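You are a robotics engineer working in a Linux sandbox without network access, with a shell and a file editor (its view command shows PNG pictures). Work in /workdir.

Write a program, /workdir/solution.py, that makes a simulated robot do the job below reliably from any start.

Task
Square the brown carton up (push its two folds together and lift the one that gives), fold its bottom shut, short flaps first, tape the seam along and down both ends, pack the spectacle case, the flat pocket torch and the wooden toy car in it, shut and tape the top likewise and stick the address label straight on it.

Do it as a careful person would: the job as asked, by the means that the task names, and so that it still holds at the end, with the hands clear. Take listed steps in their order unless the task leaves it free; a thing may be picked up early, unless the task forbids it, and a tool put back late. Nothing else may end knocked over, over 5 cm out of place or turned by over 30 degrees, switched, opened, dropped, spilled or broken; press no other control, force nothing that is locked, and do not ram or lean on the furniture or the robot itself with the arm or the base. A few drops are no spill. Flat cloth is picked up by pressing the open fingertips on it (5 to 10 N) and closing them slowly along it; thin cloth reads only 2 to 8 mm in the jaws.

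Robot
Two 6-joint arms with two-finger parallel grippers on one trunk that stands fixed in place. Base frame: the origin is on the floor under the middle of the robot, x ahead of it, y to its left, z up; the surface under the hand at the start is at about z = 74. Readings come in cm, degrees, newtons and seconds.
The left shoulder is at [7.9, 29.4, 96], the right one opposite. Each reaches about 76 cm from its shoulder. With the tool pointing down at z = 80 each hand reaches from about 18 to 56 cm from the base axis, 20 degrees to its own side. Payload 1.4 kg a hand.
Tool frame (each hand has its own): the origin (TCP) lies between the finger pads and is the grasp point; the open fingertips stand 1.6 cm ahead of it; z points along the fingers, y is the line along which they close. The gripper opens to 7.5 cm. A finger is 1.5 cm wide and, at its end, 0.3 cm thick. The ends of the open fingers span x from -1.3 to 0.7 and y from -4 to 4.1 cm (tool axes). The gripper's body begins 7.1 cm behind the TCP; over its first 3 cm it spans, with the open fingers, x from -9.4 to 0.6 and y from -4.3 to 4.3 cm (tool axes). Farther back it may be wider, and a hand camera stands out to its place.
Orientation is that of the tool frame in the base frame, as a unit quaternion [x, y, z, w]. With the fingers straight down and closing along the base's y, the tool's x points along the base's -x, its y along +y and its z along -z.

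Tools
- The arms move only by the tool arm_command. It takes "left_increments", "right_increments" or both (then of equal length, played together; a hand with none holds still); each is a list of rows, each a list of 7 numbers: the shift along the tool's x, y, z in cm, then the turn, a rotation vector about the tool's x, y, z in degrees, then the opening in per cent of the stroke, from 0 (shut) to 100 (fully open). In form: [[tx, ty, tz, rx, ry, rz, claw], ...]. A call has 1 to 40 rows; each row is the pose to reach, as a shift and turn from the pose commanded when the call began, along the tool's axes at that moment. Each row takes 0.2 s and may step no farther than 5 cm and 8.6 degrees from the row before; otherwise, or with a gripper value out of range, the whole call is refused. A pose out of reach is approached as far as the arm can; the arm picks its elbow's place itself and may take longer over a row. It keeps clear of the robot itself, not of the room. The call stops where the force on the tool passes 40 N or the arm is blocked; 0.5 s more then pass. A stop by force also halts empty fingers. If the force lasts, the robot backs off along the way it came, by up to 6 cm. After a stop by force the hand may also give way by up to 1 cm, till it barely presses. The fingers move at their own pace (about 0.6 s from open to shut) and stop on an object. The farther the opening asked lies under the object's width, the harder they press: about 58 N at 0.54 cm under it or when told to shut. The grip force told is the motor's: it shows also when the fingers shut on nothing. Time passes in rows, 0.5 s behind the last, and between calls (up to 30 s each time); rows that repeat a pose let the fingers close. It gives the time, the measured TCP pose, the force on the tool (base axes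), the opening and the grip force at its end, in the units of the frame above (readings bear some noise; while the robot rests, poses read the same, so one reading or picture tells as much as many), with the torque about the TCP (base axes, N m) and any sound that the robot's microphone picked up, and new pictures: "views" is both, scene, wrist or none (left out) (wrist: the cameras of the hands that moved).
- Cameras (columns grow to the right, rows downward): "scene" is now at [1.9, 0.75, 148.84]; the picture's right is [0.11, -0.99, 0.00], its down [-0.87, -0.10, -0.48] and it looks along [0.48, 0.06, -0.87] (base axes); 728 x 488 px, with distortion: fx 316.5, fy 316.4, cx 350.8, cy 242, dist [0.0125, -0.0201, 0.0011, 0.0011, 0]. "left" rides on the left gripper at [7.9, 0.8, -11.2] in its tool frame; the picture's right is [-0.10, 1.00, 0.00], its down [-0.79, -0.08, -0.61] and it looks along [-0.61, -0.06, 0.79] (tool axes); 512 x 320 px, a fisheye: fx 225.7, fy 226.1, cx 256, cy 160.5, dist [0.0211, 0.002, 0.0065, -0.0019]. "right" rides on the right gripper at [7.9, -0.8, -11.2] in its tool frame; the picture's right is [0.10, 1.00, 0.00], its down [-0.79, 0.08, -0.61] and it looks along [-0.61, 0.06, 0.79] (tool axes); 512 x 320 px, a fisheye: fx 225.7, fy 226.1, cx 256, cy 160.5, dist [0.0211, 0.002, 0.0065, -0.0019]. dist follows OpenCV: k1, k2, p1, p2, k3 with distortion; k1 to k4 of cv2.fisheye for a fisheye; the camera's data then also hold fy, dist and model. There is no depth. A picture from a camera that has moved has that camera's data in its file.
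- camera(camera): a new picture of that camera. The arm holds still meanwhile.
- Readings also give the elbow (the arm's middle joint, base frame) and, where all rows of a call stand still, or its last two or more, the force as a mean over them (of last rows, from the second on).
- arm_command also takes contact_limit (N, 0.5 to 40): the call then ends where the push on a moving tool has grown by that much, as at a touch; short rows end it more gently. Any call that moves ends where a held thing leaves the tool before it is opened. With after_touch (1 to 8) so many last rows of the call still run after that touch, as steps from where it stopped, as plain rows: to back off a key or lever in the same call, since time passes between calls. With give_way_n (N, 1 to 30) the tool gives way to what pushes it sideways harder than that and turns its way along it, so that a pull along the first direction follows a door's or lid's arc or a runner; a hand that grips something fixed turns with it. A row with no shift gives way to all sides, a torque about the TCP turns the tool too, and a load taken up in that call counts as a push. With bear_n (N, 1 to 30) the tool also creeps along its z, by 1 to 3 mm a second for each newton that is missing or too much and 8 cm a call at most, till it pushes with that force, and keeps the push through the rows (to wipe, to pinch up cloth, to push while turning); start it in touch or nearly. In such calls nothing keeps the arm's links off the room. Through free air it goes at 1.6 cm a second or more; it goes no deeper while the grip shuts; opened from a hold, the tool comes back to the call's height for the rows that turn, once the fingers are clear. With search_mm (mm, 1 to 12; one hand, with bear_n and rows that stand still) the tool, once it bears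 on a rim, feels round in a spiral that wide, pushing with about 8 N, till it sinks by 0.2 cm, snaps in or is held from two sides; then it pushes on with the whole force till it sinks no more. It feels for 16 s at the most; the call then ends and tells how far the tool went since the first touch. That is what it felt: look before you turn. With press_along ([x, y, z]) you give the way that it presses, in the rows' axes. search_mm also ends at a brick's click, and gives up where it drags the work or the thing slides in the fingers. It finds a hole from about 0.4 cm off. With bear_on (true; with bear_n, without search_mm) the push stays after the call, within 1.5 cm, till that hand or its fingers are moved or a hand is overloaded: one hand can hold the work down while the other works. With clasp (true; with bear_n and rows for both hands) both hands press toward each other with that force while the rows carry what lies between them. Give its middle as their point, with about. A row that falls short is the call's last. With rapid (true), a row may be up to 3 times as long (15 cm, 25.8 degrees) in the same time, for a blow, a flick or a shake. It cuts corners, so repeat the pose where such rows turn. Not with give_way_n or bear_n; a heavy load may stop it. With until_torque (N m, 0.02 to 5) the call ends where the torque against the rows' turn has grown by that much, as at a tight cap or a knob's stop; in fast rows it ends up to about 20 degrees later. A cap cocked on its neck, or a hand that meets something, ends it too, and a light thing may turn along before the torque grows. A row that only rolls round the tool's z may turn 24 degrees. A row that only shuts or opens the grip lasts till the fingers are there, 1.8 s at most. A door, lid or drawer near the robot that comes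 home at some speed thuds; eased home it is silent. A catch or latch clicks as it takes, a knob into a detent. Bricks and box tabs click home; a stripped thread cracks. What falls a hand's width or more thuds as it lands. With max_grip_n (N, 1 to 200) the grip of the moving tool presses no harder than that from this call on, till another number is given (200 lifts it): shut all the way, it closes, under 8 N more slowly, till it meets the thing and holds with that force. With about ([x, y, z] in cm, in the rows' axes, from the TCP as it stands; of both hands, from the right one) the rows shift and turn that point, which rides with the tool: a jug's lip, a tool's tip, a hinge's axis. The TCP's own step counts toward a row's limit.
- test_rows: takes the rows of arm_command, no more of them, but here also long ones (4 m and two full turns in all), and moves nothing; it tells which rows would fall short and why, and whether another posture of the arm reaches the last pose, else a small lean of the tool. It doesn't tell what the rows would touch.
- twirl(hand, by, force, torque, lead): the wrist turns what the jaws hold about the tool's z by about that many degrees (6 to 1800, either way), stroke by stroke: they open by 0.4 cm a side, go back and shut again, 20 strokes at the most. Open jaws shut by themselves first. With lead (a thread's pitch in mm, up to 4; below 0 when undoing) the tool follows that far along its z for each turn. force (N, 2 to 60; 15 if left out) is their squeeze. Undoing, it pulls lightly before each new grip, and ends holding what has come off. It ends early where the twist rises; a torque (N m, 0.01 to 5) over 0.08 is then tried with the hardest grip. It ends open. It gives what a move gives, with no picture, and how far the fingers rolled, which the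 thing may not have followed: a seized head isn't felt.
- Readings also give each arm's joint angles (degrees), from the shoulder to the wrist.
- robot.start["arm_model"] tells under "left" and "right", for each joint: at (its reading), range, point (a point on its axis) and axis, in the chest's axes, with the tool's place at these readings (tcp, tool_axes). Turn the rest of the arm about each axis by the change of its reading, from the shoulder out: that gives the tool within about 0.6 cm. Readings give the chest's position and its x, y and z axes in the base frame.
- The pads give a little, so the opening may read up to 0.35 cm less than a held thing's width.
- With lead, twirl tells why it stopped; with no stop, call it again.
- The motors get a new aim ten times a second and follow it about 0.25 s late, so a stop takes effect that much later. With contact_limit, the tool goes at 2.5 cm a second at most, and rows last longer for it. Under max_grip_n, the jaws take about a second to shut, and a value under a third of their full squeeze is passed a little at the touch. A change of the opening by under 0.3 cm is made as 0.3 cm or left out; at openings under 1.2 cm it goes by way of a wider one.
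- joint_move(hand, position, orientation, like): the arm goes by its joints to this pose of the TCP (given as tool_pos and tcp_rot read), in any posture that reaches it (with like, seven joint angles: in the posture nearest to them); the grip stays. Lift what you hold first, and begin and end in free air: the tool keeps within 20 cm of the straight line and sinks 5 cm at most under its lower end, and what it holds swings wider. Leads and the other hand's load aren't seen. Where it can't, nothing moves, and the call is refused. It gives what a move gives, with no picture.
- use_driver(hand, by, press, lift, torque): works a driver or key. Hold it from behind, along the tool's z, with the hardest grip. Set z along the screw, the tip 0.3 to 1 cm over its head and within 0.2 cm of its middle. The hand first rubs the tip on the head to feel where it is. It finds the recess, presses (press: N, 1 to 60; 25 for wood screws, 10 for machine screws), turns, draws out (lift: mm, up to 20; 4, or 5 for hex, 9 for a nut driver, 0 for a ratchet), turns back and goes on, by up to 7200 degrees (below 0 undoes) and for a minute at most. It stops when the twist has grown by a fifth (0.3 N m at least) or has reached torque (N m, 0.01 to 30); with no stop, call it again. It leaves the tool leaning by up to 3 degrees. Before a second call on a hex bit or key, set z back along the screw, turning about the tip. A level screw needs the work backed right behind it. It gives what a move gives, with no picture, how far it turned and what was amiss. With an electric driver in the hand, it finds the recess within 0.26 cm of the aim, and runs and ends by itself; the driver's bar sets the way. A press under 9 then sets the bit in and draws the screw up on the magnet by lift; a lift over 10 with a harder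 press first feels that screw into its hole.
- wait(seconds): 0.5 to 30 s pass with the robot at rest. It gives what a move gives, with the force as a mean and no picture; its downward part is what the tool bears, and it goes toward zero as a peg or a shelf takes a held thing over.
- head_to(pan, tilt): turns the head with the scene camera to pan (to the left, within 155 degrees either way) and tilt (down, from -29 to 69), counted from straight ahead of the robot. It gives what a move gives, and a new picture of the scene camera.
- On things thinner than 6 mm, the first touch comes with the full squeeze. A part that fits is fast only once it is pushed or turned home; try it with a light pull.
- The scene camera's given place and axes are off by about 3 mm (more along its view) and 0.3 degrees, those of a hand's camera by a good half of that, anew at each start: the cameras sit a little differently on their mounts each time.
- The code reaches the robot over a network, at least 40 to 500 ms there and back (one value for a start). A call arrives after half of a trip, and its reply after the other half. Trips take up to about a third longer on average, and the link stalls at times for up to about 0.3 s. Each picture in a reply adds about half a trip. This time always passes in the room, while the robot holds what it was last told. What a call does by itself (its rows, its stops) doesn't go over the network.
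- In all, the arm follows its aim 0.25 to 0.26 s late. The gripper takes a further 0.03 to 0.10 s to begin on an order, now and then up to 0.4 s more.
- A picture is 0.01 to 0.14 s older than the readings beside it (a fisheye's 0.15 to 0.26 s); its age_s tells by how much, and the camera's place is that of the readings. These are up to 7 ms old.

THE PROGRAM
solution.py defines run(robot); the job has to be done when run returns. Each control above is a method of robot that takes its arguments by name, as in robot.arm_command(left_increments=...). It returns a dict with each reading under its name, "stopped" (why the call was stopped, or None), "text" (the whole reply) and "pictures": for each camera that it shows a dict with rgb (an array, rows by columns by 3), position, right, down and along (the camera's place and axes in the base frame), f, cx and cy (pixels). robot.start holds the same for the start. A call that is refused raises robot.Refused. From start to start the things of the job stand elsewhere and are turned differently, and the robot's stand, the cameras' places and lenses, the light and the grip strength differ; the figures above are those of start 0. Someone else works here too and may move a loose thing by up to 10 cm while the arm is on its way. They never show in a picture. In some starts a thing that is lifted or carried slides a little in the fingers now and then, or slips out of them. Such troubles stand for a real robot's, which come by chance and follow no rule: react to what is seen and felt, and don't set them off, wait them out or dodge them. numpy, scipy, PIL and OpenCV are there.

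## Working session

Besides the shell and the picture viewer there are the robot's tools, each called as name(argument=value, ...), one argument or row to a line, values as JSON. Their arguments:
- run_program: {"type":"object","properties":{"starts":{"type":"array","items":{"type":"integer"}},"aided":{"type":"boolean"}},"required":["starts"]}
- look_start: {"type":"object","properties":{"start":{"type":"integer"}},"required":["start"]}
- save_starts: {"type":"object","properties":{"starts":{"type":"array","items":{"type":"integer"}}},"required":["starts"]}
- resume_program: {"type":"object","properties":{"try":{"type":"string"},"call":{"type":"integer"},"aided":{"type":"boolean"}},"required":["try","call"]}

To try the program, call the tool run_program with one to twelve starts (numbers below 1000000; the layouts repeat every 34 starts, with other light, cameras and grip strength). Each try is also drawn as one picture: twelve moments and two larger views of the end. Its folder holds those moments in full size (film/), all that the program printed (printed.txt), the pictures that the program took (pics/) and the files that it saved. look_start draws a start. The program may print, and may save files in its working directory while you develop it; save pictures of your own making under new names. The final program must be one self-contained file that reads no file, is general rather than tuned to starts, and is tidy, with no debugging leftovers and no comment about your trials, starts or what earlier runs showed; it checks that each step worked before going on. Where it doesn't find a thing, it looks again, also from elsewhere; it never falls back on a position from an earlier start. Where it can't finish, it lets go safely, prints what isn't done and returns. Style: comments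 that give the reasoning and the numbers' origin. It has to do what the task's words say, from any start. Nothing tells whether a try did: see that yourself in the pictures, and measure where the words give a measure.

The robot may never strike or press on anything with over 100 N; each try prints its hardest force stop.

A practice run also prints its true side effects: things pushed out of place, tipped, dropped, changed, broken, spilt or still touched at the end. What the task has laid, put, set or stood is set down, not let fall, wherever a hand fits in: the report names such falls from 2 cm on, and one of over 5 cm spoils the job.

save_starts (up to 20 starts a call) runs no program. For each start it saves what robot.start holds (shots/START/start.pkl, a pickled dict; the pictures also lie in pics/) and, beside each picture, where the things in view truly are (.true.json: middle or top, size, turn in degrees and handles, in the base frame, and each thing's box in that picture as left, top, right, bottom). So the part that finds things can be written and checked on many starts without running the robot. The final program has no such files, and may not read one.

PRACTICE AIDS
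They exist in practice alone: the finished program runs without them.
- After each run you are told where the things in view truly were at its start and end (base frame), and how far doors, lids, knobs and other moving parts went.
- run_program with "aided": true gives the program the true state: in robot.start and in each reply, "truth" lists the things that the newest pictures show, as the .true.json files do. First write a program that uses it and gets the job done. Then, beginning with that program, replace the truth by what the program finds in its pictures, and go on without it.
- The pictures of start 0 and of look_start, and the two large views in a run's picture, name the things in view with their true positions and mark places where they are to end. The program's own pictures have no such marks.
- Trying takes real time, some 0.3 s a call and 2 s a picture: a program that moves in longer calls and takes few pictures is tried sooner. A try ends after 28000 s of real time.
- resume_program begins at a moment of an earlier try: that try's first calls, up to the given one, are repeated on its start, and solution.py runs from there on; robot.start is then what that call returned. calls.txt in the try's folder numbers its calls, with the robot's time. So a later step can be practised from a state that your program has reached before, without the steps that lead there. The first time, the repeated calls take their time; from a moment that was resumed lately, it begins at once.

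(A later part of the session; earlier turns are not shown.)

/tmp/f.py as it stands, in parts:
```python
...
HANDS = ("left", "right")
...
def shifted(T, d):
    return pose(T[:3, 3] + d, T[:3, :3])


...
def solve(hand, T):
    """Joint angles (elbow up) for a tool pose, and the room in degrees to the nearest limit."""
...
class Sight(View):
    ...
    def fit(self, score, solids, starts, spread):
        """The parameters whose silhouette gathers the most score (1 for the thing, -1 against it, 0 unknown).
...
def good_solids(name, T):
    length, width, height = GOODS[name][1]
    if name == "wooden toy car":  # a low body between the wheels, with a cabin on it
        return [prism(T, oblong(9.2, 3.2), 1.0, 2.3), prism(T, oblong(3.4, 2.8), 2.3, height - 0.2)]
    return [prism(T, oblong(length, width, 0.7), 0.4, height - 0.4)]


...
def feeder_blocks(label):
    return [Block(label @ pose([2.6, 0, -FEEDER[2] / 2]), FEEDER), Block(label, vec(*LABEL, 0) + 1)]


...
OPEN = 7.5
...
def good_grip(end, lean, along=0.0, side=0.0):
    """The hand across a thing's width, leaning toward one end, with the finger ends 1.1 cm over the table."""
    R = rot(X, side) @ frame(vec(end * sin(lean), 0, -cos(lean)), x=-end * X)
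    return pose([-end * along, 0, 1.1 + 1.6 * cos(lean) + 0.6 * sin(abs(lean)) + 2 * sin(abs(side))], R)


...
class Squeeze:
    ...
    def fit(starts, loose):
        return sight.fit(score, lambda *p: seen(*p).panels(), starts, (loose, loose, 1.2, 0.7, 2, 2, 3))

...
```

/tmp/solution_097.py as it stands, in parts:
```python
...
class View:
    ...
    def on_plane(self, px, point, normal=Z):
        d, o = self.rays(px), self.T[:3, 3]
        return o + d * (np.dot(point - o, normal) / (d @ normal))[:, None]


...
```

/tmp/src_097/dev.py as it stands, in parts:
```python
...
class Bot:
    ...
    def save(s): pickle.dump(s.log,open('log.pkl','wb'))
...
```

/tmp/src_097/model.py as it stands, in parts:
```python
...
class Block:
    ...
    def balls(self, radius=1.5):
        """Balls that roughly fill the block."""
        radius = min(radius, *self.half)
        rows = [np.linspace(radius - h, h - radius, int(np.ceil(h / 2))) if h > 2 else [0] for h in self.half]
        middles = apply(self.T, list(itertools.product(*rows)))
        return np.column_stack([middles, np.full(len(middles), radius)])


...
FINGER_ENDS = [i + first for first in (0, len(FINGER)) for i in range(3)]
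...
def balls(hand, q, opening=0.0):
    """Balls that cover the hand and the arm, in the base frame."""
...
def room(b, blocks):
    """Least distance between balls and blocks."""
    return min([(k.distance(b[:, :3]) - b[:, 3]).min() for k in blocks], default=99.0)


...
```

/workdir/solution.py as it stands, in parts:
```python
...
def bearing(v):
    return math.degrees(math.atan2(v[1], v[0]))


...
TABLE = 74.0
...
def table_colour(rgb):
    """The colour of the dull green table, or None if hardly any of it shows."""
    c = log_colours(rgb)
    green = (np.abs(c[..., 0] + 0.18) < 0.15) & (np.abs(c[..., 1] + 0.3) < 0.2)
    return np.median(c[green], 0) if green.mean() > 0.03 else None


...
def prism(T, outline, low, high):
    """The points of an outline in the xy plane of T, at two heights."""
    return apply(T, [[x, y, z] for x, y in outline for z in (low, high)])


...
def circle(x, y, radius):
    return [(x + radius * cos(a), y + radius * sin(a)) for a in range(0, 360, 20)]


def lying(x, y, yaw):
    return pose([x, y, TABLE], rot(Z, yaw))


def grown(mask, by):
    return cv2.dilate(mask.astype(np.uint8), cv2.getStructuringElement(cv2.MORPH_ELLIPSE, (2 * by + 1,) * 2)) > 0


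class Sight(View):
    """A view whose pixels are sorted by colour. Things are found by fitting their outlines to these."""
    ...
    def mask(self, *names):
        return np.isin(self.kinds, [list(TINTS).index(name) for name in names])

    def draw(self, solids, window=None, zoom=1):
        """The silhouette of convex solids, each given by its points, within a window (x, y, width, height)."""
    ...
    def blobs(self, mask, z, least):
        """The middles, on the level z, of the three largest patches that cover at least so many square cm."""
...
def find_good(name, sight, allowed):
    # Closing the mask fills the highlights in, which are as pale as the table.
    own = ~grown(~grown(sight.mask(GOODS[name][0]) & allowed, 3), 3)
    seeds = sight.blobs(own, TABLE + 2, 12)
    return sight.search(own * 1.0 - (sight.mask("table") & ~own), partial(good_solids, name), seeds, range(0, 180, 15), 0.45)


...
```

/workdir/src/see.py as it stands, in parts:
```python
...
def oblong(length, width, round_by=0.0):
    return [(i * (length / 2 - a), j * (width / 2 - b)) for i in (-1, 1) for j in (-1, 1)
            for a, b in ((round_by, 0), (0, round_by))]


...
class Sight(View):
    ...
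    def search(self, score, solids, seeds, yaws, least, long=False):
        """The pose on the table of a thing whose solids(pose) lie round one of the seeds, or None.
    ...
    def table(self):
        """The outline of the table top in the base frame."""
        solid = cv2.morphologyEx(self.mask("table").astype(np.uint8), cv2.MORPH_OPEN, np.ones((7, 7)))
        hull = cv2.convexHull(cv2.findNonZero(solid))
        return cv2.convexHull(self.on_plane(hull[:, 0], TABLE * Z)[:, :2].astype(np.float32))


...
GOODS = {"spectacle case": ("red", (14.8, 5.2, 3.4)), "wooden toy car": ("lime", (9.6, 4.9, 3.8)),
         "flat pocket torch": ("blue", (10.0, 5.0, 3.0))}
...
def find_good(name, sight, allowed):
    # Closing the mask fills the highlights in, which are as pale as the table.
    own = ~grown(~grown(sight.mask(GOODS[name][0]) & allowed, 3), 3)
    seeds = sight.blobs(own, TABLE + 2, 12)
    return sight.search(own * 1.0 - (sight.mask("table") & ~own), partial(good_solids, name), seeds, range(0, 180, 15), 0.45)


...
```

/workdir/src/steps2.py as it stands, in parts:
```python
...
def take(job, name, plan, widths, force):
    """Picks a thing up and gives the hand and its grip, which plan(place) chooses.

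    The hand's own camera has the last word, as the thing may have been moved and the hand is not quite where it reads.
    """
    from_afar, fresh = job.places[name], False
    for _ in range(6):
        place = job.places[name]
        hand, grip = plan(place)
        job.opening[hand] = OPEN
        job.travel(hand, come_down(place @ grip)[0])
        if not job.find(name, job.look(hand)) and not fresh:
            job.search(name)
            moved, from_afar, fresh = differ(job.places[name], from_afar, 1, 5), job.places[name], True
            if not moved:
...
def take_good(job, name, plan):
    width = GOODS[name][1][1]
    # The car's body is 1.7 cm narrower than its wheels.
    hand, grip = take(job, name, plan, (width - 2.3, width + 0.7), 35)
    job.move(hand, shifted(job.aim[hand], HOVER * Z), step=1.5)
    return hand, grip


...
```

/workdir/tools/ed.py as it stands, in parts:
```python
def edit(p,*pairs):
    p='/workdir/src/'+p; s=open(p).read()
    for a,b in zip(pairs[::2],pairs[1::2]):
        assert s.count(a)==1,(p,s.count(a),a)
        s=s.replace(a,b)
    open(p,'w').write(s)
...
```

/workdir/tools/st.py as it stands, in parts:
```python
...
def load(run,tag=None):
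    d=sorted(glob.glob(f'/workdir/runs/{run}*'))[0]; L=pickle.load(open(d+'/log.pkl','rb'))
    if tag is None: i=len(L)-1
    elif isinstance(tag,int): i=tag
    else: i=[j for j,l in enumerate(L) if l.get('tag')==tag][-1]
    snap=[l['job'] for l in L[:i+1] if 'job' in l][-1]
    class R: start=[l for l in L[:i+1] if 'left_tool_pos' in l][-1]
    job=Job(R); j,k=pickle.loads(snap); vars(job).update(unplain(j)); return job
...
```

View /tmp/m.png

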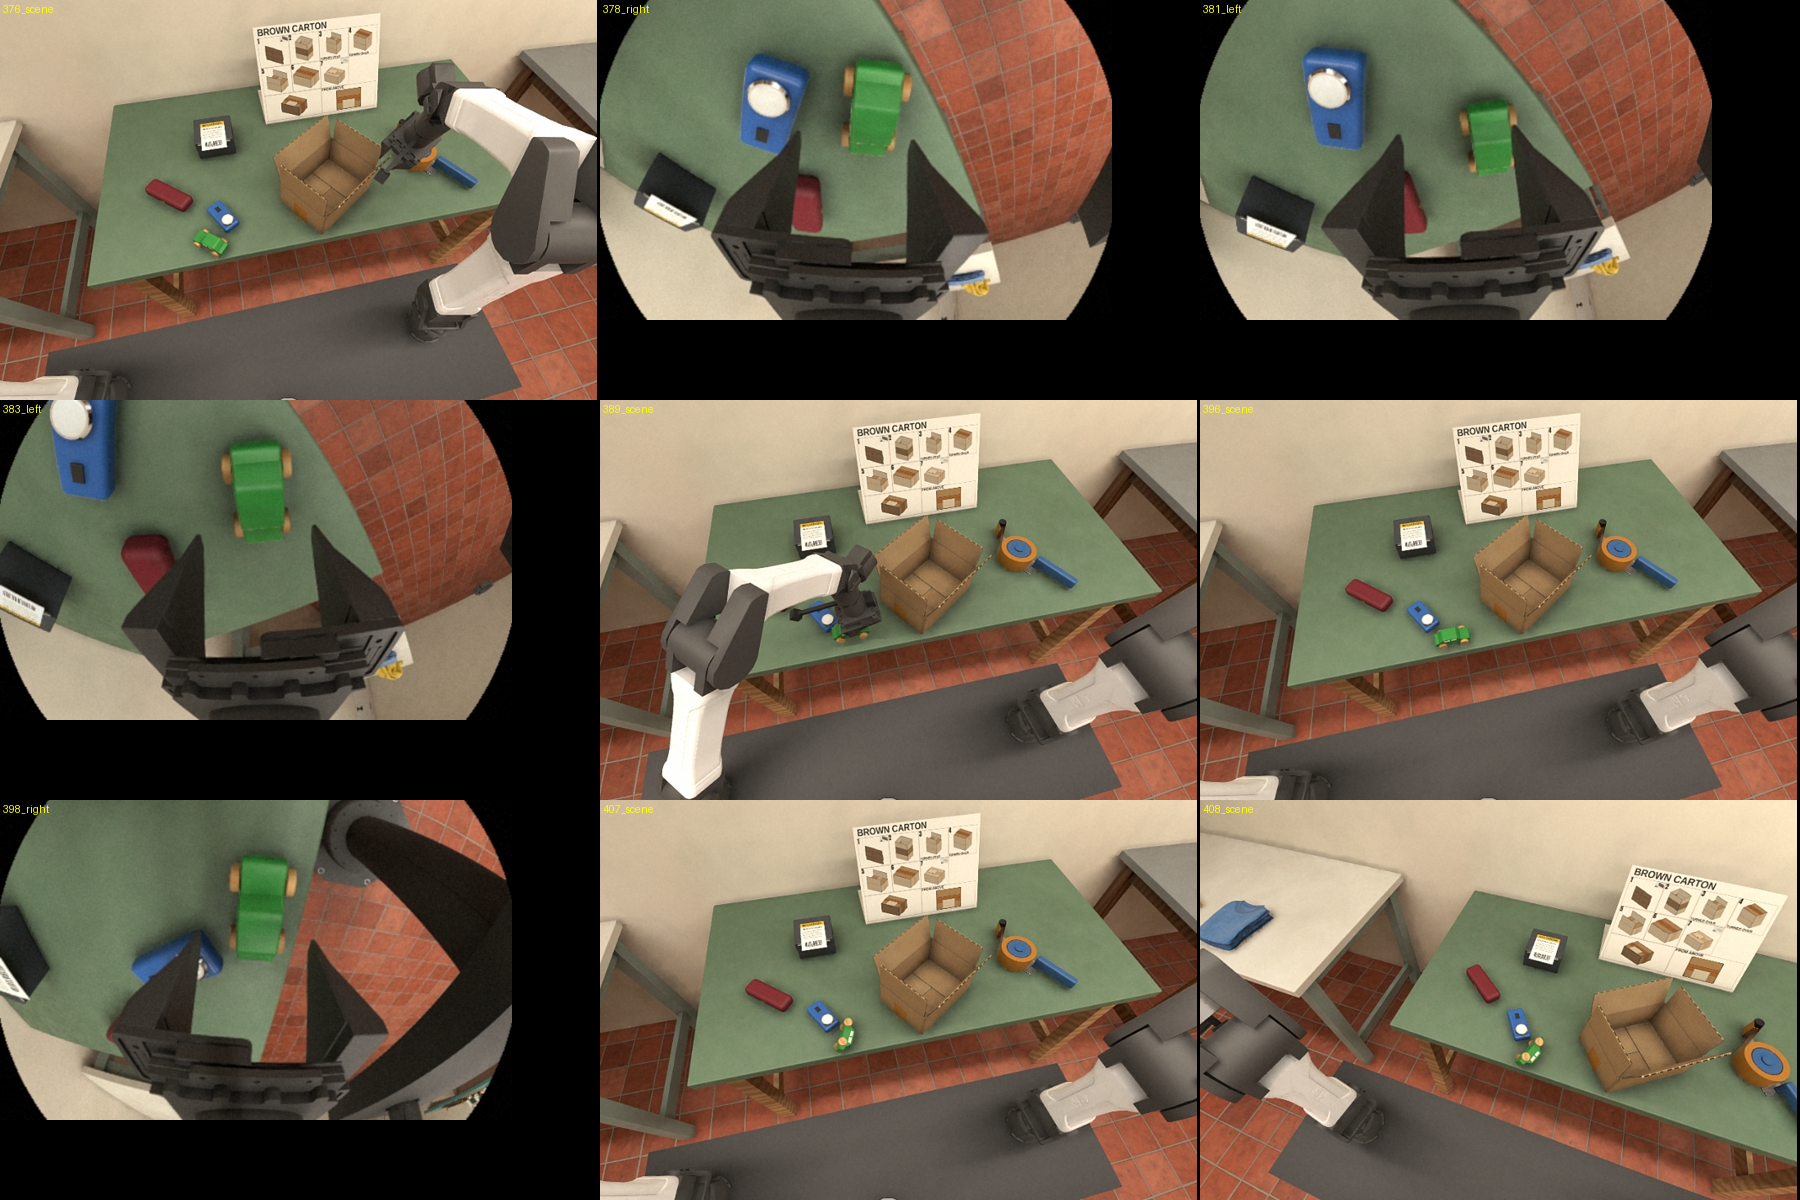

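```bash
cd /workdir; ./build e40 >/dev/null; cp /tmp/solution_097.py /tmp/keep_097.py; cat tools/dry.py; cat > /tmp/t1.py <<'EOF'
import json,sys,numpy as np
from PIL import Image
sys.path.insert(0,'/workdir')
from solution import *
def sight(d,n):
    j=json.load(open(f'/workdir/runs/{d}/pics/{n}.json')); j['rgb']=np.array(Image.open(f'/workdir/runs/{d}/pics/{n}.png').convert('RGB'))
    return Sight(j,table_colour(j['rgb']))
def show(T): return None if T is None else (T[:2,3].round(1).tolist(), round(bearing(T[:3,0])))
if __name__=='__main__':
  for n in '483_left 485_scene 487_left 494_left 496_scene 499_right 503_left 505_scene 507_left 512_right 515_left 520_right'.split():
    s=sight('097_start270',n); name='flat pocket torch'
    al=s.draw([prism(lying(61,3,0),circle(0,0,15),0,0)])>0
    own = ~grown(~grown(s.mask('blue') & al, 3), 3)
    print(n, [p.round(1) for p in s.blobs(own,TABLE+2,12)], [p.round(1) for p in s.blobs(own,TABLE+2,4)], show(find_good(name,s,al)))
EOF
./py /tmp/t1.py; python3 - <<'EOF'
import pickle,numpy as np
f=pickle.load(open('/workdir/view/found.pkl','rb'))
print(type(f), len(f))
for k in (5,32):
    v=f[k]
    print(k, type(v))
    try:
        for n,T in (v.items() if isinstance(v,dict) else v[0].items()):
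            if getattr(T,'shape',None)==(4,4): print('  ',n,T[:2,3].round(1),round(np.degrees(np.arctan2(T[1,0],T[0,0]))))
    except Exception as e: print(e)
EOF
```

```text
# offline run of solution.py with a perfect robot and perception: ./py tools/dry.py [-v] layouts...
import sys,pickle,glob,os,copy,time,io,contextlib,numpy as np
from scipy.spatial.transform import Rotation as Rot
F=pickle.load(open('/workdir/view/found.pkl','rb')); src=open('/workdir/solution.py').read()
st0=pickle.load(open(glob.glob('/workdir/runs/040_start0/log.pkl')[0],'rb'))[0]
NAMES={'carton':'brown carton','tape gun':'blue tape gun','leaflet':'carton leaflet','label':'address label'}
def one(n):
    g={}; exec(src,g); g['DRY']=True; g['VERBOSE']='-vv' in sys.argv
    class R:
        class Refused(Exception): pass
        def __init__(s): s.s={k:v for k,v in st0.items() if k not in('pictures','truth')}; s.s['text']=''; s.s['stopped']=None; s.start=dict(s.s); s.calls=0; s.shut={}
        def arm_command(s,**k):
            job=g['JOB'][0]; s.calls+=1
            for h in('left','right'):
                rows=k.get(h+'_increments')
                if rows:
                    r=rows[-1]; T=job.aim[h]@g['pose'](r[:3],g['from_rotvec'](r[3:6])); m=len(rows); last=np.eye(4)
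                    for row in rows:
                        M=g['pose'](row[:3],g['from_rotvec'](row[3:6])); d,a=g['gap'](last,M); last=M; assert d<=5 and a<=8.6,(d,a)
                    s.s[h+'_tool_pos']=list(T[:3,3]); s.s[h+'_tcp_rot']=list(Rot.from_matrix(T[:3,:3]).as_quat())
                    f=sys._getframe(); w=0.0
                    while f:
                        if f.f_code.co_name=='take': w=sum(f.f_locals['widths'])/2
                        if f.f_code.co_name=='take_label': w=.03
                        if f.f_code.co_name=='grasp_flap': w=.3
                        f=f.f_back
                    s.s[h+'_grip_width']=r[6]*.075 if r[6] else (s.s[h+'_grip_width'] if s.shut.get(h) else w); s.shut[h]=not r[6]
            s.s['t']+=m*.2+.8; return dict(s.s)
        def __getattr__(s,n): return lambda **k:dict(s.s)
    J=g['Job']; slid=[]; _sl=g['slide_carton']
    g['slide_carton']=lambda job,goal:(_sl(job,goal),slid.append(goal))
    def look(s,*a,**k): s.outline=F[n]['outline']; s.robot.calls+=1
    def find(s,name,sight):
        if name not in s.places: s.put(name,slid[-1] if name=='carton' and slid else F[n][NAMES.get(name,name)])
        return True
    def see_carton(s,guess,*a,**k):
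        if k.get('shear')==23:
            if not opened: return None
            guess=g['on_its_side'](s.places['carton'],46)
        s.put_carton(guess); return guess
    opened=[]; _oc=g['open_carton']; g['open_carton']=lambda job,goal,*a:(opened.append((job.places['carton'],goal)),_oc(job,goal,*a))
    J.look,J.find,J.see_carton=look,find,see_carton
    if 'dry_patch' in g: g['dry_patch']()
    r=R(); out=io.StringIO(); t=time.time()
    with contextlib.redirect_stdout(out): g['run'](r)
    lines=out.getvalue().split('\n')
    if not any(a.startswith('-v') for a in sys.argv):
        lim=float(os.environ.get('LIM',0.3))
        lines=[l for l in lines if l.startswith(('FAILED','  !!')) or l.startswith('  plan') and float(l.split()[1])<lim]
    b=g['JOB'][0].bench
    return f"{n}: t{r.s['t']:.0f} calls {r.calls} cpu {time.time()-t:.0f} bench {b[0,3]:.0f} {b[1,3]:.0f} {g['bearing'](b[:3,0]):.0f} moves {out.getvalue().count('== moved')}"+''.join(f" slid {T[0,3]:.0f} {T[1,3]:.0f} {g['bearing'](T[:3,0]):.0f}" for T in slid)+''.join(' open %d %d %d'%(A[0,3],A[1,3],g['bearing'](A[:3,0]))+(' -> %d %d %d'%(B[0,3],B[1,3],g['bearing'](B[:3,0])) if g['differ'](A,B,.1,1) else '') for A,B in opened)+''.join('\n   '+l.strip()[:170] for l in lines if l.strip())
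os.chdir('/tmp')
ns=[int(a) for a in sys.argv[1:] if a[0]!='-'] or range(34)
from multiprocessing import Pool
import re,collections
agg=collections.OrderedDict(); heads=[]
with Pool(2) as p:
    for n,o in zip(ns,p.imap(one,ns)):
        if any(a.startswith('-v') for a in sys.argv): print(o,flush=True); continue
        L=o.split('\n'); heads.append(re.sub(r' calls \d+| bench| t\d+','',L[0]))
        for l in L[1:]:
            l=l.strip()
            if l.startswith('plan'): w=l.split(); key=' '.join(w[2:]).split(' (')[0]+' '+' '.join(re.findall(r'[lr] [a-zA-Z0-9/ =-]+@\d+',l.split(')')[-1])); key=re.sub(r'=-?\d+','',key); v=w[1]
            elif l.startswith('!!'): w=l.split(); key='margin '+w[3]+' '+w[-1]; v=w[4]
            else: key=l.split(" ['")[0][:90]+' '+l.split(" ['")[-1][-50:]; v=''
            agg.setdefault(key,[]).append(f'{n}:{v}' if v else str(n))
if '-h' in sys.argv: print(' | '.join(heads))
for k,v in agg.items(): print(k,'=>',' '.join(v[:8]),f'(+{len(v)-8})' if len(v)>8 else '')
483_left [array([58. ,  4.5, 76. ])] [array([58. ,  4.5, 76. ])] None
485_scene [array([60.5,  5.3, 76. ])] [array([60.5,  5.3, 76. ])] ([60.7, 4.9], 32)
487_left [array([57.9,  4.4, 76. ])] [array([57.9,  4.4, 76. ])] None
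494_left [array([59.4,  2.3, 76. ])] [array([59.4,  2.3, 76. ])] None
496_scene [array([62.4,  2.6, 76. ])] [array([62.4,  2.6, 76. ])] ([62.6, 2.4], 31)
499_right [array([60.3,  1.3, 76. ])] [array([60.3,  1.3, 76. ])] ([63.0, 3.1], 28)
503_left [array([60.3,  2.3, 76. ])] [array([60.3,  2.3, 76. ])] None
505_scene [array([62.4,  2.6, 76. ])] [array([62.4,  2.6, 76. ])] ([62.6, 2.4], 31)
507_left [array([60.7,  2.4, 76. ])] [array([60.7,  2.4, 76. ])] ([60.6, 1.8], 30)
512_right [array([60.3,  1.4, 76. ])] [array([60.3,  1.4, 76. ])] ([63.0, 3.1], 29)
515_left [array([60.2,  2.1, 76. ])] [array([60.2,  2.1, 76. ])] None
520_right [array([60.4,  1.5, 76. ])] [array([60.4,  1.5, 76. ])] ([63.1, 3.1], 28)
<class 'dict'> 34
5 <class 'dict'>
   brown carton [ 52.3 -24.4] -86
   blue tape gun [ 72.5 -70. ] -3
   spectacle case [55.3  6.5] 91
   wooden toy car [41.9  3.5] 166
   flat pocket torch [75.2 -2.6] 168
   carton leaflet [ 82.3 -33.1] -7
   address label [73.1  9.1] -2
32 <class 'dict'>
   brown carton [ 52.  -30.9] -87
   blue tape gun [ 74.3 -60. ] 24
   spectacle case [47.4  2.8] 55
   wooden toy car [36.  -2.4] 101
   flat pocket torch [ 70.4 -21. ] 136
   carton leaflet [ 90.3 -31.5] -1
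   address label [74.8  0.9] 9
```

```bash
cd /workdir; grep -n "def balls" -B22 -A26 src/model.py | cut -c1-150; cat > /tmp/t2.py <<'EOF'
exec(open('/tmp/t1.py').read().split("if __name__")[0])
import pickle
name='flat pocket torch'
for n in '483_left 487_left 494_left 503_left 507_left 515_left 520_right'.split():
    s=sight('097_start270',n)
    al=s.draw([prism(lying(61,3,0),circle(0,0,32),0,0)])>0
    own = ~grown(~grown(s.mask('blue') & al, 3), 3)
    p=s.blobs(own,TABLE+2,12)[0]
    f,sh,ag=s.fit(own*1.0-(s.mask('table')&~own),lambda x,y,a:good_solids(name,lying(x,y,a)),[(p[0],p[1],a) for a in range(0,180,15)],(2,2,12))
    print(n,f.round(1),round(sh,2),round(ag,2))
F=pickle.load(open('/workdir/view/found.pkl','rb'))[5]
P=F[name]
for hand in HANDS:
  for lean in (50,54,58,62):
    row=[]
    for along in (3,4,4.6):
      for up in (0,0.9):
        best=max((solve(hand,shifted(P@good_grip(-1,lean,along,side),up*Z))[1],side) for side in (-12,0,12))
        T=shifted(P@good_grip(-1,lean,along,best[1]),up*Z); b=balls(hand,solve(hand,T)[0],OPEN); rest=np.delete(b,FINGER_ENDS,0)
        row.append('%5.1f/%d t%.1f f%.1f'%(*best,(rest[:,2]-rest[:,3]).min()-TABLE,room(b,feeder_blocks(F['address label']))))
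    print(hand,lean,' | '.join(row))
EOF
./py /tmp/t2.py
```

```text
1-
2-
3-# ---------------------------------------------------------------- shapes
4-TABLE = 74.0
5-TIP = vec(-0.3, 0, 1.6)  # middle of the finger ends in the tool frame
6-
7-
8-class Block:
9-    """A box in the room: the pose of its middle and its half sizes."""
10-
11-    def __init__(self, T, size):
12-        self.T, self.half = T, np.asarray(size, float) / 2
13-
14-    def distance(self, pts):
15-        d = np.abs((pts - self.T[:3, 3]) @ self.T[:3, :3]) - self.half
16-        return np.linalg.norm(np.maximum(d, 0), axis=-1) + np.minimum(d.max(-1), 0)
17-
18:    def balls(self, radius=1.5):
19-        """Balls that roughly fill the block."""
20-        radius = min(radius, *self.half)
21-        rows = [np.linspace(radius - h, h - radius, int(np.ceil(h / 2))) if h > 2 else [0] for h in self.half]
22-        middles = apply(self.T, list(itertools.product(*rows)))
23-        return np.column_stack([middles, np.full(len(middles), radius)])
24-
25-
26-def filled(blocks):
27-    return np.vstack([block.balls() for block in blocks])
28-
29-
30-# The stand with the plate that carries the arms, and the mast of the head. They are measured in the scene picture;
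31-# the robot keeps another 1.8 cm round the stand.
32-TRUNK = [Block(pose([4.3, 0, 71.3]), (24, 86, 40)), Block(pose([-3, 0, 120]), (8, 8, 62))]
33-
34-# Balls round a shoulder and the upper arm that stands on it.
35-SHOULDER = {hand: np.array([[*(BASE[hand] + up * Z), 6.0] for up in (0, 7)]) for hand in HANDS}
36-
37-# Balls (x, y, z, radius) that cover a finger, with y counted from its pad, and the rest of a hand.
38-FINGER = np.array([[0.3, 0.15, 1.35, 0.25], [-1, 0.15, 1.35, 0.25], [0.1, 0.5, -1.5, 0.5], [-3.1, 0.5, -1.5, 0.5],
39-                   [-1.5, 0.5, -1.5, 0.5], *([x, 0.7, -3.1, 0.7] for x in (-0.1, -1.9, -3.7, -5.5)),
40-                   *([x, 1.0, -4.8, 1.0] for x in (-0.3, -2.3, -4.4, -6.4)), [-8.4, 1.0, -5.2, 1.0]])
41-FINGER_ENDS = [i + first for first in (0, len(FINGER)) for i in range(3)]
42-PALM = np.array([[x, y, -8.3, 1.4] for x in (-0.6, -4.4, -8.2) for y in (-3.1, 0, 3.1)]
43-                + [[-4.4, 0, -12.5, 3.6], [-4.4, 0, -16.6, 4.0], [3, 0, -11.8, 1.0], [8.2, 0, -11.8, 2.4]])
44-
45-
46:def balls(hand, q, opening=0.0):
47-    """Balls that cover the hand and the arm, in the base frame."""
48-    T, joints = chain(hand, q)
49-    finger = FINGER + vec(0, opening / 2, 0, 0)
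50-    local = np.vstack([finger, finger * vec(1, -1, 1, 1), PALM])
51-    shoulder, elbow, wrist = joints[:3]
52-    motor = joints[3] + 7 * rot(Z, q[0]) @ rot(Y, sum(q[1:4])) @ Z
53-    arm = [[*motor, 3.3], [*wrist, 4.5], [*elbow, 5.5]] + [[*(elbow + (wrist - elbow) * t), 4.5] for t in (0.25, 0.5, 0.75)]
54-    arm += [[*(shoulder + (elbow - shoulder) * t), 4.0] for t in (0.5, 0.75)]
55-    return np.vstack([np.column_stack([apply(T, local[:, :3]), local[:, 3]]), arm])
56-
57-
58-def room(b, blocks):
59-    """Least distance between balls and blocks."""
60-    return min([(k.distance(b[:, :3]) - b[:, 3]).min() for k in blocks], default=99.0)
61-
62-
63-def apart(a, b):
64-    """Least distance between two sets of balls."""
65-    return (np.linalg.norm(a[:, None, :3] - b[None, :, :3], axis=-1) - a[:, None, 3] - b[None, :, 3]).min()
66-
67-
68-def between(a, b):
69-    """Room between two arms, less what the robot itself keeps: 1.5 cm, and 4.8 round an elbow and a square forearm.
70-
71-    The last 49 balls are the arm's own; any before them cover what it holds, of which the robot knows nothing.
72-    """
483_left [58.7  4.4 33.5] 0.59 0.16
487_left [58.7  4.5 33.6] 0.59 0.18
494_left [62.4  3.4 26.3] 0.59 0.16
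503_left [60.7  2.1 30.1] 0.59 0.15
507_left [60.6  1.8 30. ] 0.56 0.14
515_left [60.2  1.5 30.8] 0.53 0.18
520_right [63.1  3.1 28.3] 0.67 0.04
left 50 -21.0/12 t1.9 f-1.4 | -20.9/12 t2.8 f-1.4 | -16.1/12 t1.9 f-1.3 | -16.1/12 t2.8 f-1.4 | -13.2/12 t1.9 f-1.2 | -13.2/12 t2.8 f-1.4
left 54 -15.1/12 t0.9 f-1.4 | -15.0/12 t1.8 f-1.3 | -10.3/12 t0.9 f-1.4 | -10.2/12 t1.8 f-1.1 |  -7.4/12 t0.9 f-1.4 |  -7.3/12 t1.8 f-1.0
left 58  -9.9/12 t-0.1 f-1.5 |  -9.7/12 t0.8 f-1.3 |  -5.1/12 t-0.2 f-1.5 |  -4.9/12 t0.7 f-1.2 |  -2.2/12 t-0.2 f-1.4 |  -2.0/12 t0.7 f-1.1
left 62  -5.3/12 t-1.2 f-1.4 |  -5.0/12 t-0.3 f-1.2 |  -0.5/12 t-1.3 f-1.2 |  -0.1/12 t-0.4 f-1.1 |   2.4/12 t-1.3 f-1.3 |   2.7/12 t-0.4 f-1.0
right 50 -17.1/-12 t1.9 f1.9 | -17.1/-12 t2.7 f1.9 | -13.2/-12 t1.9 f1.5 | -13.2/-12 t2.8 f1.5 | -10.9/-12 t1.9 f1.3 | -10.9/-12 t2.8 f1.3
right 54 -12.4/-12 t0.9 f1.3 | -12.3/-12 t1.8 f1.3 |  -8.6/-12 t0.9 f0.9 |  -8.5/-12 t1.7 f0.9 |  -6.3/-12 t0.9 f0.6 |  -6.2/-12 t1.7 f0.6
right 58  -8.2/-12 t-0.1 f0.6 |  -8.0/-12 t0.7 f0.6 |  -4.4/-12 t-0.2 f0.3 |  -4.2/-12 t0.7 f0.2 |  -2.1/-12 t-0.2 f0.2 |  -1.9/-12 t0.7 f0.1
right 62  -4.6/-12 t-1.2 f0.2 |  -4.3/-12 t-0.3 f0.2 |  -0.8/-12 t-1.3 f-0.2 |  -0.5/-12 t-0.4 f-0.2 |   1.5/-12 t-1.3 f0.1 |   1.7/-12 t-0.4 f0.1
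```

```bash
cd /workdir; cat > /tmp/t3.py <<'EOF'
exec(open('/tmp/t1.py').read().split("if __name__")[0])
pal=np.array([[0,120,0],[170,130,80],[255,140,0],[200,0,0],[0,0,255],[0,255,0],[200,200,200],[150,60,40]],np.uint8)
ims=[]
for d,n,box in (('097_start270','483_left',(200,0,360,120)),('097_start270','515_left',(200,0,360,120)),('097_start262','407_scene',(270,255,330,315)),('097_start262','408_scene',(375,275,435,335))):
    s=sight(d,n); x0,y0,x1,y1=box
    a=s.rgb[y0:y1,x0:x1]; b=pal[s.kinds[y0:y1,x0:x1]]; c=np.repeat(np.clip((s.light[y0:y1,x0:x1]+1)*127,0,255).astype(np.uint8)[...,None],3,2)
    ims.append(cv2.resize(np.hstack([a,b,c]),(900,260),interpolation=cv2.INTER_NEAREST))
    t=s.mask('table'); print(n,np.percentile(s.light[t],[5,50,95,99]).round(2), np.percentile(s.light[y0:y1,x0:x1],[90,97]).round(2))
Image.fromarray(np.vstack(ims)).save('/tmp/m.png')
EOF
./py /tmp/t3.py
```

```text
483_left [-1.3  0.   0.1  0.1] [0.  0.5]
515_left [-1.6  0.   0.1  0.1] [0.1 0.5]
407_scene [-0.3  0.   0.1  0.1] [0.2 0.6]
408_scene [-0.4 -0.   0.1  0.1] [0.2 0.6]
```

View /tmp/m.png

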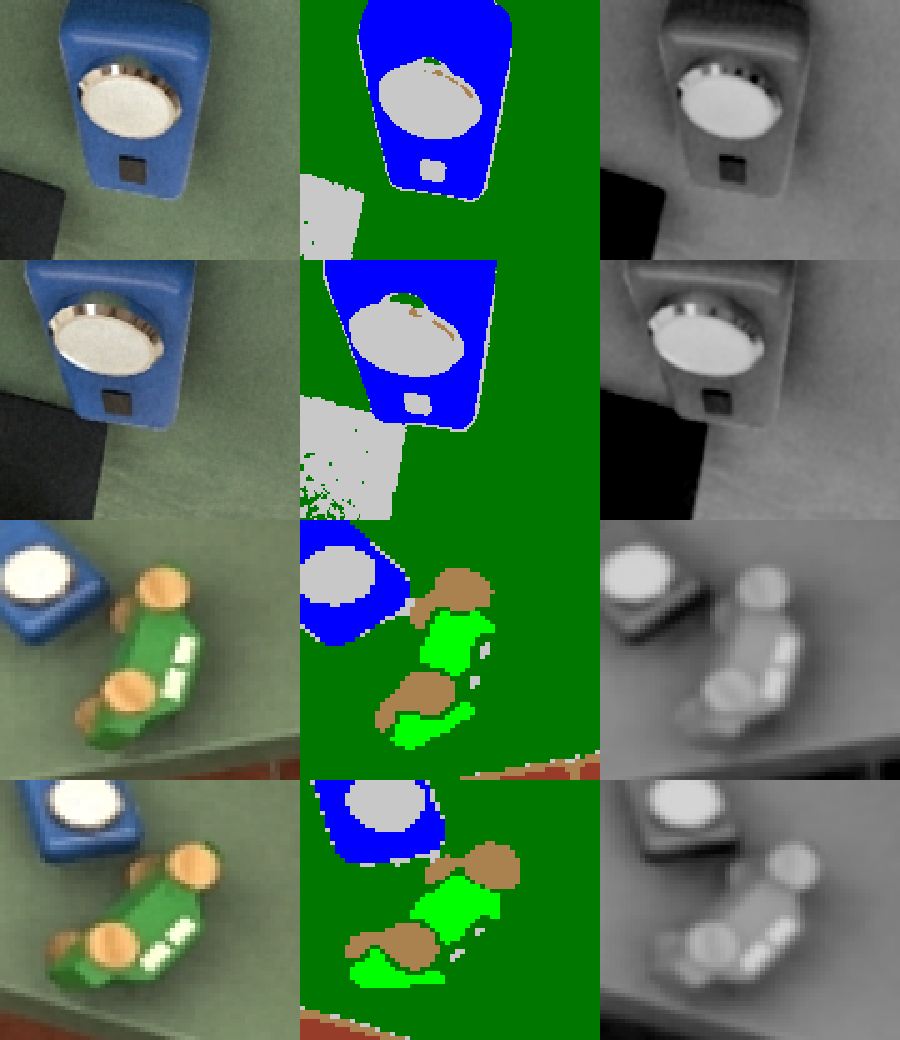

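```bash
cd /workdir; cat > /tmp/e.py <<'EOF'
exec(open('/workdir/tools/ed.py').read())
edit('see.py','''    # Closing the mask fills the highlights in, which are as pale as the table.
    own = ~grown(~grown(sight.mask(GOODS[name][0]) & allowed, 3), 3)
    seeds = sight.blobs(own, TABLE + 2, 12)
    return sight.search(own * 1.0 - (sight.mask("table") & ~own), partial(good_solids, name), seeds, range(0, 180, 15), 0.45)
''','''    """A car that has fallen on its side is narrower and taller, and its wooden wheels cover much of its paint."""
    paint = sight.mask(GOODS[name][0]) & allowed
    ways = [(paint, partial(good_solids, name))]
    if name == "wooden toy car":
        wheels = sight.mask("card", "tape") & allowed & grown(paint, 25 if sight.fisheye else 9)
        ways.append((paint | wheels, lambda T: [prism(T, oblong(8.8, 2.8), 0.6, 4.3)]))
    for mask, solids in ways:
        # The highlights, which are as pale as the table, and the torch's lens are filled in.
        own = binary_fill_holes(~grown(~grown(mask, 3), 3))
        seeds = sight.blobs(own, TABLE + 2, 12)
        T = sight.search(own * 1.0 - (sight.mask("table") & ~own), solids, seeds, range(0, 180, 15), 0.45)
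        if T is not None and paint[sight.draw(solids(T)) > 0].mean() > 0.2:
            return T
    return None
''')
edit('steps2.py','''    # The car's body is 1.7 cm narrower than its wheels.
    hand, grip = take(job, name, plan, (width - 2.3, width + 0.7), 35)''','''    # A car that lies on its side measures 2.6 cm between its floor and its roof.
    hand, grip = take(job, name, plan, (2.0, GOODS[name][1][1] + 0.7), 35)''','''    width = GOODS[name][1][1]
''','','''    from_afar, fresh = job.places[name], False
    for _ in range(6):''','''    from_afar, fresh = job.places[name], False
    for _ in range(8):''')
EOF
python3 /tmp/e.py; ./build e40 >/dev/null; cat > /tmp/t4.py <<'EOF'
exec(open('/tmp/t1.py').read().split("if __name__")[0])
name='flat pocket torch'
for n in '483_left 485_scene 487_left 494_left 496_scene 499_right 503_left 507_left 515_left 520_right'.split():
    s=sight('097_start270',n)
    al=s.draw([prism(lying(61,3,0),circle(0,0,32),0,0)])>0
    print(n,show(find_good(name,s,al)))
name='wooden toy car'
for n in '396_scene 398_right 407_scene 408_scene 409_scene 410_scene 411_scene 412_scene'.split():
    s=sight('097_start262',n)
    al=s.draw([prism(lying(45,3,0),circle(0,0,32),0,0)])>0
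    print(n,show(find_good(name,s,al)))
EOF
./py /tmp/t4.py
cat > /tmp/t5.py <<'EOF'
# old against new finder on the hand pictures of run 097
exec(open('/tmp/t1.py').read().split("if __name__")[0])
import glob,os,time
old={}; exec(open('/tmp/solution_097.py').read(),old)
t=time.time(); k=0; same=0
for st in map(int,sys.argv[1:]):
  d=f'097_start{st}'
  for f in sorted(glob.glob(f'/workdir/runs/{d}/pics/*_left.png')+glob.glob(f'/workdir/runs/{d}/pics/*_right.png')):
    n=os.path.basename(f)[:-4]
    if n.startswith('000'): continue
    j=json.load(open(f[:-4]+'.json')); rgb=np.array(Image.open(f).convert('RGB'))
    if table_colour(rgb) is None: continue
    s=sight(d,n)
    for name in GOODS:
        m=s.mask(GOODS[name][0])
        if m[:170,190:330].sum()<1500: continue
        p=s.on_plane(np.array([256.,100]),TABLE*Z)[0]
        al=s.draw([prism(lying(p[0],p[1],0),circle(0,0,20),0,0)])>0
        a=old['find_good'](name,s,al); b=find_good(name,s,al); k+=1
        if (a is None)!=(b is None) or a is not None and (np.linalg.norm(a[:2,3]-b[:2,3])>0.5 or abs(a[:3,0]@b[:3,1])>0.07): print(st,n,name,show(a),show(b))
        else: same+=1
print(k,same,time.time()-t)
EOF
(./py /tmp/t5.py 259 260 261 262 263 264 > /tmp/o1 &  ./py /tmp/t5.py 265 266 267 268 269 270 > /tmp/o2; wait); cat /tmp/o1 /tmp/o2
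```

```text
483_left ([58.7, 4.4], 33)
485_scene ([60.7, 4.9], 32)
487_left ([58.7, 4.5], 34)
494_left None
496_scene ([62.6, 2.4], 31)
499_right ([63.0, 3.1], 29)
503_left ([60.7, 2.1], 30)
507_left ([60.6, 1.8], 30)
515_left ([60.2, 1.5], 31)
520_right ([63.0, 3.2], 29)
396_scene ([37.3, 1.2], 90)
398_right ([37.0, 1.8], 91)
407_scene None
408_scene ([37.8, 3.4], 158)
409_scene None
410_scene None
411_scene None
412_scene None
261 428_right flat pocket torch None ([37.2, 5.2], 1)
95 94 11.24976372718811
270 483_left flat pocket torch None ([58.7, 4.4], 33)
270 487_left flat pocket torch None ([58.7, 4.5], 34)
270 503_left flat pocket torch None ([60.7, 2.1], 30)
270 515_left flat pocket torch None ([60.2, 1.5], 31)
101 97 11.866440296173096
```

```bash
cd /workdir; cat > /tmp/t6.py <<'EOF'
exec(open('/tmp/t1.py').read().split("if __name__")[0])
for n in '407_scene 408_scene 409_scene 410_scene 411_scene'.split():
    s=sight('097_start262',n)
    al=s.draw([prism(lying(45,3,0),circle(0,0,32),0,0)])>0
    paint=s.mask('lime')&al
    for r,c in ((9,3),(12,3),(12,4)):
      wheels=s.mask('card','tape')&al&grown(paint,r)
      own=binary_fill_holes(~grown(~grown(paint|wheels,c),c))
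      seeds=s.blobs(own,TABLE+2,12)
      out=[]
      for p in seeds[:1]:
       for L,W,lo,hi in ((8.8,2.8,.6,4.3),(8.4,2.2,.8,4.2)):
        sol=lambda x,y,a:[prism(lying(x,y,a),oblong(L,W),lo,hi)]
        f,sh,ag=s.fit(own*1.0-(s.mask('table')&~own),sol,[(p[0],p[1],a) for a in range(0,180,15)],(2,2,12))
        out.append((f.round(1).tolist(),round(sh,2),round(ag,2),round(paint[s.draw(sol(*f))>0].mean(),2)))
      print(n,r,c,len(seeds),out)
EOF
./py /tmp/t6.py | sed 's/np.float64//g'
```

```text
407_scene 9 3 1 [([37.7, 3.2, 159.6], (0.68), (0.23), (0.29)), ([37.6, 3.3, 155.5], (0.81), (0.12), (0.34))]
407_scene 12 3 1 [([37.7, 3.3, 158.9], (0.69), (0.22), (0.29)), ([37.8, 3.3, 155.1], (0.82), (0.12), (0.33))]
407_scene 12 4 1 [([37.7, 3.2, 159.1], (0.7), (0.21), (0.29)), ([37.7, 3.3, 155.7], (0.84), (0.1), (0.33))]
408_scene 9 3 1 [([37.8, 3.4, 158.5], (0.74), (0.18), (0.33)), ([37.7, 3.4, 154.0], (0.86), (0.08), (0.39))]
408_scene 12 3 1 [([37.8, 3.4, 159.2], (0.75), (0.18), (0.33)), ([37.8, 3.4, 153.7], (0.87), (0.08), (0.39))]
408_scene 12 4 1 [([37.8, 3.4, 158.5], (0.76), (0.17), (0.33)), ([37.8, 3.4, 154.9], (0.88), (0.07), (0.38))]
409_scene 9 3 1 [([37.5, 3.0, 160.2], (0.68), (0.22), (0.28)), ([37.4, 3.1, 155.9], (0.81), (0.13), (0.33))]
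409_scene 12 3 1 [([37.5, 3.0, 160.6], (0.7), (0.21), (0.28)), ([37.5, 3.1, 155.9], (0.82), (0.12), (0.32))]
409_scene 12 4 1 [([37.4, 2.8, 158.9], (0.77), (0.17), (0.28)), ([37.5, 2.9, 156.7], (0.87), (0.09), (0.33))]
410_scene 9 3 1 [([37.8, 3.1, 158.8], (0.68), (0.22), (0.3)), ([37.7, 3.2, 155.0], (0.81), (0.12), (0.35))]
410_scene 12 3 1 [([37.8, 3.1, 159.3], (0.7), (0.22), (0.3)), ([37.8, 3.2, 155.2], (0.83), (0.11), (0.35))]
410_scene 12 4 1 [([37.8, 3.1, 158.9], (0.71), (0.21), (0.3)), ([37.8, 3.2, 154.8], (0.84), (0.1), (0.35))]
411_scene 9 3 1 [([37.8, 3.2, 160.4], (0.7), (0.22), (0.3)), ([37.7, 3.2, 155.0], (0.82), (0.11), (0.34))]
411_scene 12 3 1 [([37.7, 3.2, 160.3], (0.7), (0.22), (0.3)), ([37.8, 3.2, 155.4], (0.82), (0.11), (0.34))]
411_scene 12 4 1 [([37.8, 3.2, 160.2], (0.71), (0.21), (0.3)), ([37.8, 3.2, 155.6], (0.84), (0.1), (0.34))]
```

```bash
cd /workdir; sed -i 's/oblong(8.8, 2.8), 0.6, 4.3/oblong(8.4, 2.2), 0.8, 4.2/' src/see.py; cat src/steps7.py; grep -n "make_room" src/*.py | grep -v "^src/e"; sed -n '/^def choose_bench/,$p' src/steps1.py | tail -n +14; sed -n '/^def square_up/,/^def /p' src/steps3.py; cat src/e54.py; cat src/e40.py
```

```text
# ---------------------------------------------------------------- the job
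def survey(job):
    job.search(*KINDS)
    job.bench = choose_bench(job)


def form_carton(job):
    if "carton" in job.places:
        square_up(job)
    job.park("right")
    stand_up(job)
    set_square(job)


def drop_flap(job, hand):
    """Opens a pinch on a flap, which springs back halfway. A finger may be under it, so the jaws open only a little."""
    carton = job.carton
    if carton and carton.upper:
        k = min(range(4), key=lambda k: math.dist(job.tip(hand), carton.on_flap(k, carton.upper[k], FLAP / 2)))
        job.carton = carton.folded(k, carton.upper[k] / 2)
    job.jaws(hand, 2.0)


def free_hands(job):
    """Lets go of the carton, takes the hands away and lays down what they hold. A label stays in the fingers."""
    for hand in HANDS:
        with contextlib.suppress(Stopped):
            if hand in job.held:
                job.move(hand, shifted(job.at(hand), 3 * Z), step=1.2)
            elif job.pinching(hand):
                drop_flap(job, hand)
    for hand in sorted(HANDS, key=lambda h: h in job.held):
        if room(job.body(hand), job.others()) < 0:
            job.back_off(hand)
        if hand in job.held and job.width(hand) > 1.2:
            set_down(job, hand)
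        elif hand in job.held:
            let_go(job, hand)
        job.park(hand)


def take_stock(job):
    """Looks again for all that can have moved."""
    job.reserve()
    if "carton" in job.places:
        has_opened(job)
    elif job.carton.lower is None and job.carton.upper is not None and not job.packed and max(job.carton.upper) < 20:
        upright = at_bench(job, job.carton, 90)
        yaw = bearing(job.carton.seam) - bearing(upright.seam)
        upright = upright.moved((job.carton.middle - upright.middle) * (1, 1, 0), yaw)
        see_which(job, upright, upright.but(T=turned(upright.T, upright.seam, 90, upright.middle)).resting())
    elif job.carton.upper and job.carton.upper[3] > 20:
        see_long_flaps(job)
    else:
        see_again(job, 20 * job.carton.soft)
    job.search(*[name for name in LOOSE if name not in job.packed])


STEPS = [("find the things", survey), ("square the carton up", form_carton),
         ("fold the bottom shut", shut_end), ("tape the bottom", tape_seam),
         ("turn the carton over", turn_over), ("pack the goods", pack),
         ("fold the top shut", shut_end), ("tape the top", tape_seam),
         ("stick the label on", stick_label)]


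def attempt(job, step, tries=5):
    """A step goes on from the state that it finds. So after any trouble it is begun again, with free hands and a new look."""
    for again in range(tries):
        try:
            if again and job.bench is not None:
                free_hands(job)
                take_stock(job)
            step(job)
            return True
        except Exception as trouble:
            print("Trouble:", trouble)
            if TRACE: where(trouble)
    return False


def do_job(job):
    undone = [what for what, _ in itertools.dropwhile(lambda entry: attempt(job, entry[1]), STEPS)]
    attempt(job, free_hands)
    if job.gun_home is not None and not attempt(job, return_gun):
        undone.append("lay the tape gun back")
    attempt(job, free_hands)
    print("Not done: " + "; ".join(undone) if undone else "The carton is packed, taped and labelled.")
src/steps2.py:349:def make_room(job):
src/steps3.py:272:        if make_room(job):
src/steps5.py:100:    make_room(job)


def taping_place(job):
    """Around (42.5, -19.5) and with a heading of -48 degrees, the gun reaches both ends and the arms pass each other."""
    return max((lying(42.5 + x, -19.5 + y, -48) for x in (-2, 0, 1.5, 3) for y in (-3, 0, 2)),
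               key=lambda T: footing(job, T, 2) - 0.5 * math.dist(T[:2, 3], (42.5, -19.5)))


def bench_room(job):
    """The part of the table that the carton takes up at the bench, with room for shearing it and for the tape gun."""
    return Block(job.bench @ pose(-1.5 * X), (41, 23, 40))
def square_up(job):
    """If the carton stays flat, the right hand meets its fold higher next time and squeezes harder. If it slides over the
    fold, it meets it lower. The two steps differ, so that no height comes twice."""
    height, harder, planned_for = 1.1, 1.1, None
    for _ in range(16):
        if planned_for is None or differ(job.places["carton"], planned_for, 1, 3):
            planned_for, (goal, slide) = job.places["carton"], choose_places(job)
        if make_room(job):
            continue
        try:
            if slide:
                slide_carton(job, goal)
            else:
                open_carton(job, goal, height, harder)
                height, harder = height + 0.11, min(1.3, harder + 0.1)
        except Missed:
            job.search("carton", *LOOSE)
            continue
        except Stopped:
            height = max(0.7, height - 0.15)
        leave_folds(job, job.places["carton"])
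        if has_opened(job):
            return job.reserve()
    raise Failed("the carton did not open")


def see_again(job, shear=0, tilt=0):
def main(job):
    global TRACE,VERBOSE; TRACE=1; KEEP['plans']=1
    _s=Arms.play
    def play(s,*a,**k):
        try: return _s(s,*a,**k)
        finally:
            if 'set_down' in [sys._getframe(i).f_code.co_name for i in (2,3,4)] and sys._getframe(1).f_code.co_name!='travel':
                s.look(head=(-40,55)); g=TRUTH.get('blue tape gun',{}); print('  #%d'%(len(LOG)-1),s.tip('right').round(1),s.lag('right').round(1),s.force('right').round(),s.width('right'),'gun',g.get('centre'),g.get('handles'),g.get('yaw'),g.get('tilt'))
    Arms.play=play
    survey(job); job.look(head=(-40,55)); print('HOME',TRUTH.get('blue tape gun'))
    spot = gun_at(*feasible(gun_ready(job), "lay the tape gun ready").choice)
    move_gun(job, "tape gun", [spot])
    attempt(job,return_gun); job.look(head=(-40,55)); print('END',TRUTH.get('blue tape gun'))
def main(job):
    global TRACE; TRACE=1; KEEP['label']=1
    do_job(job); mark('done')
```

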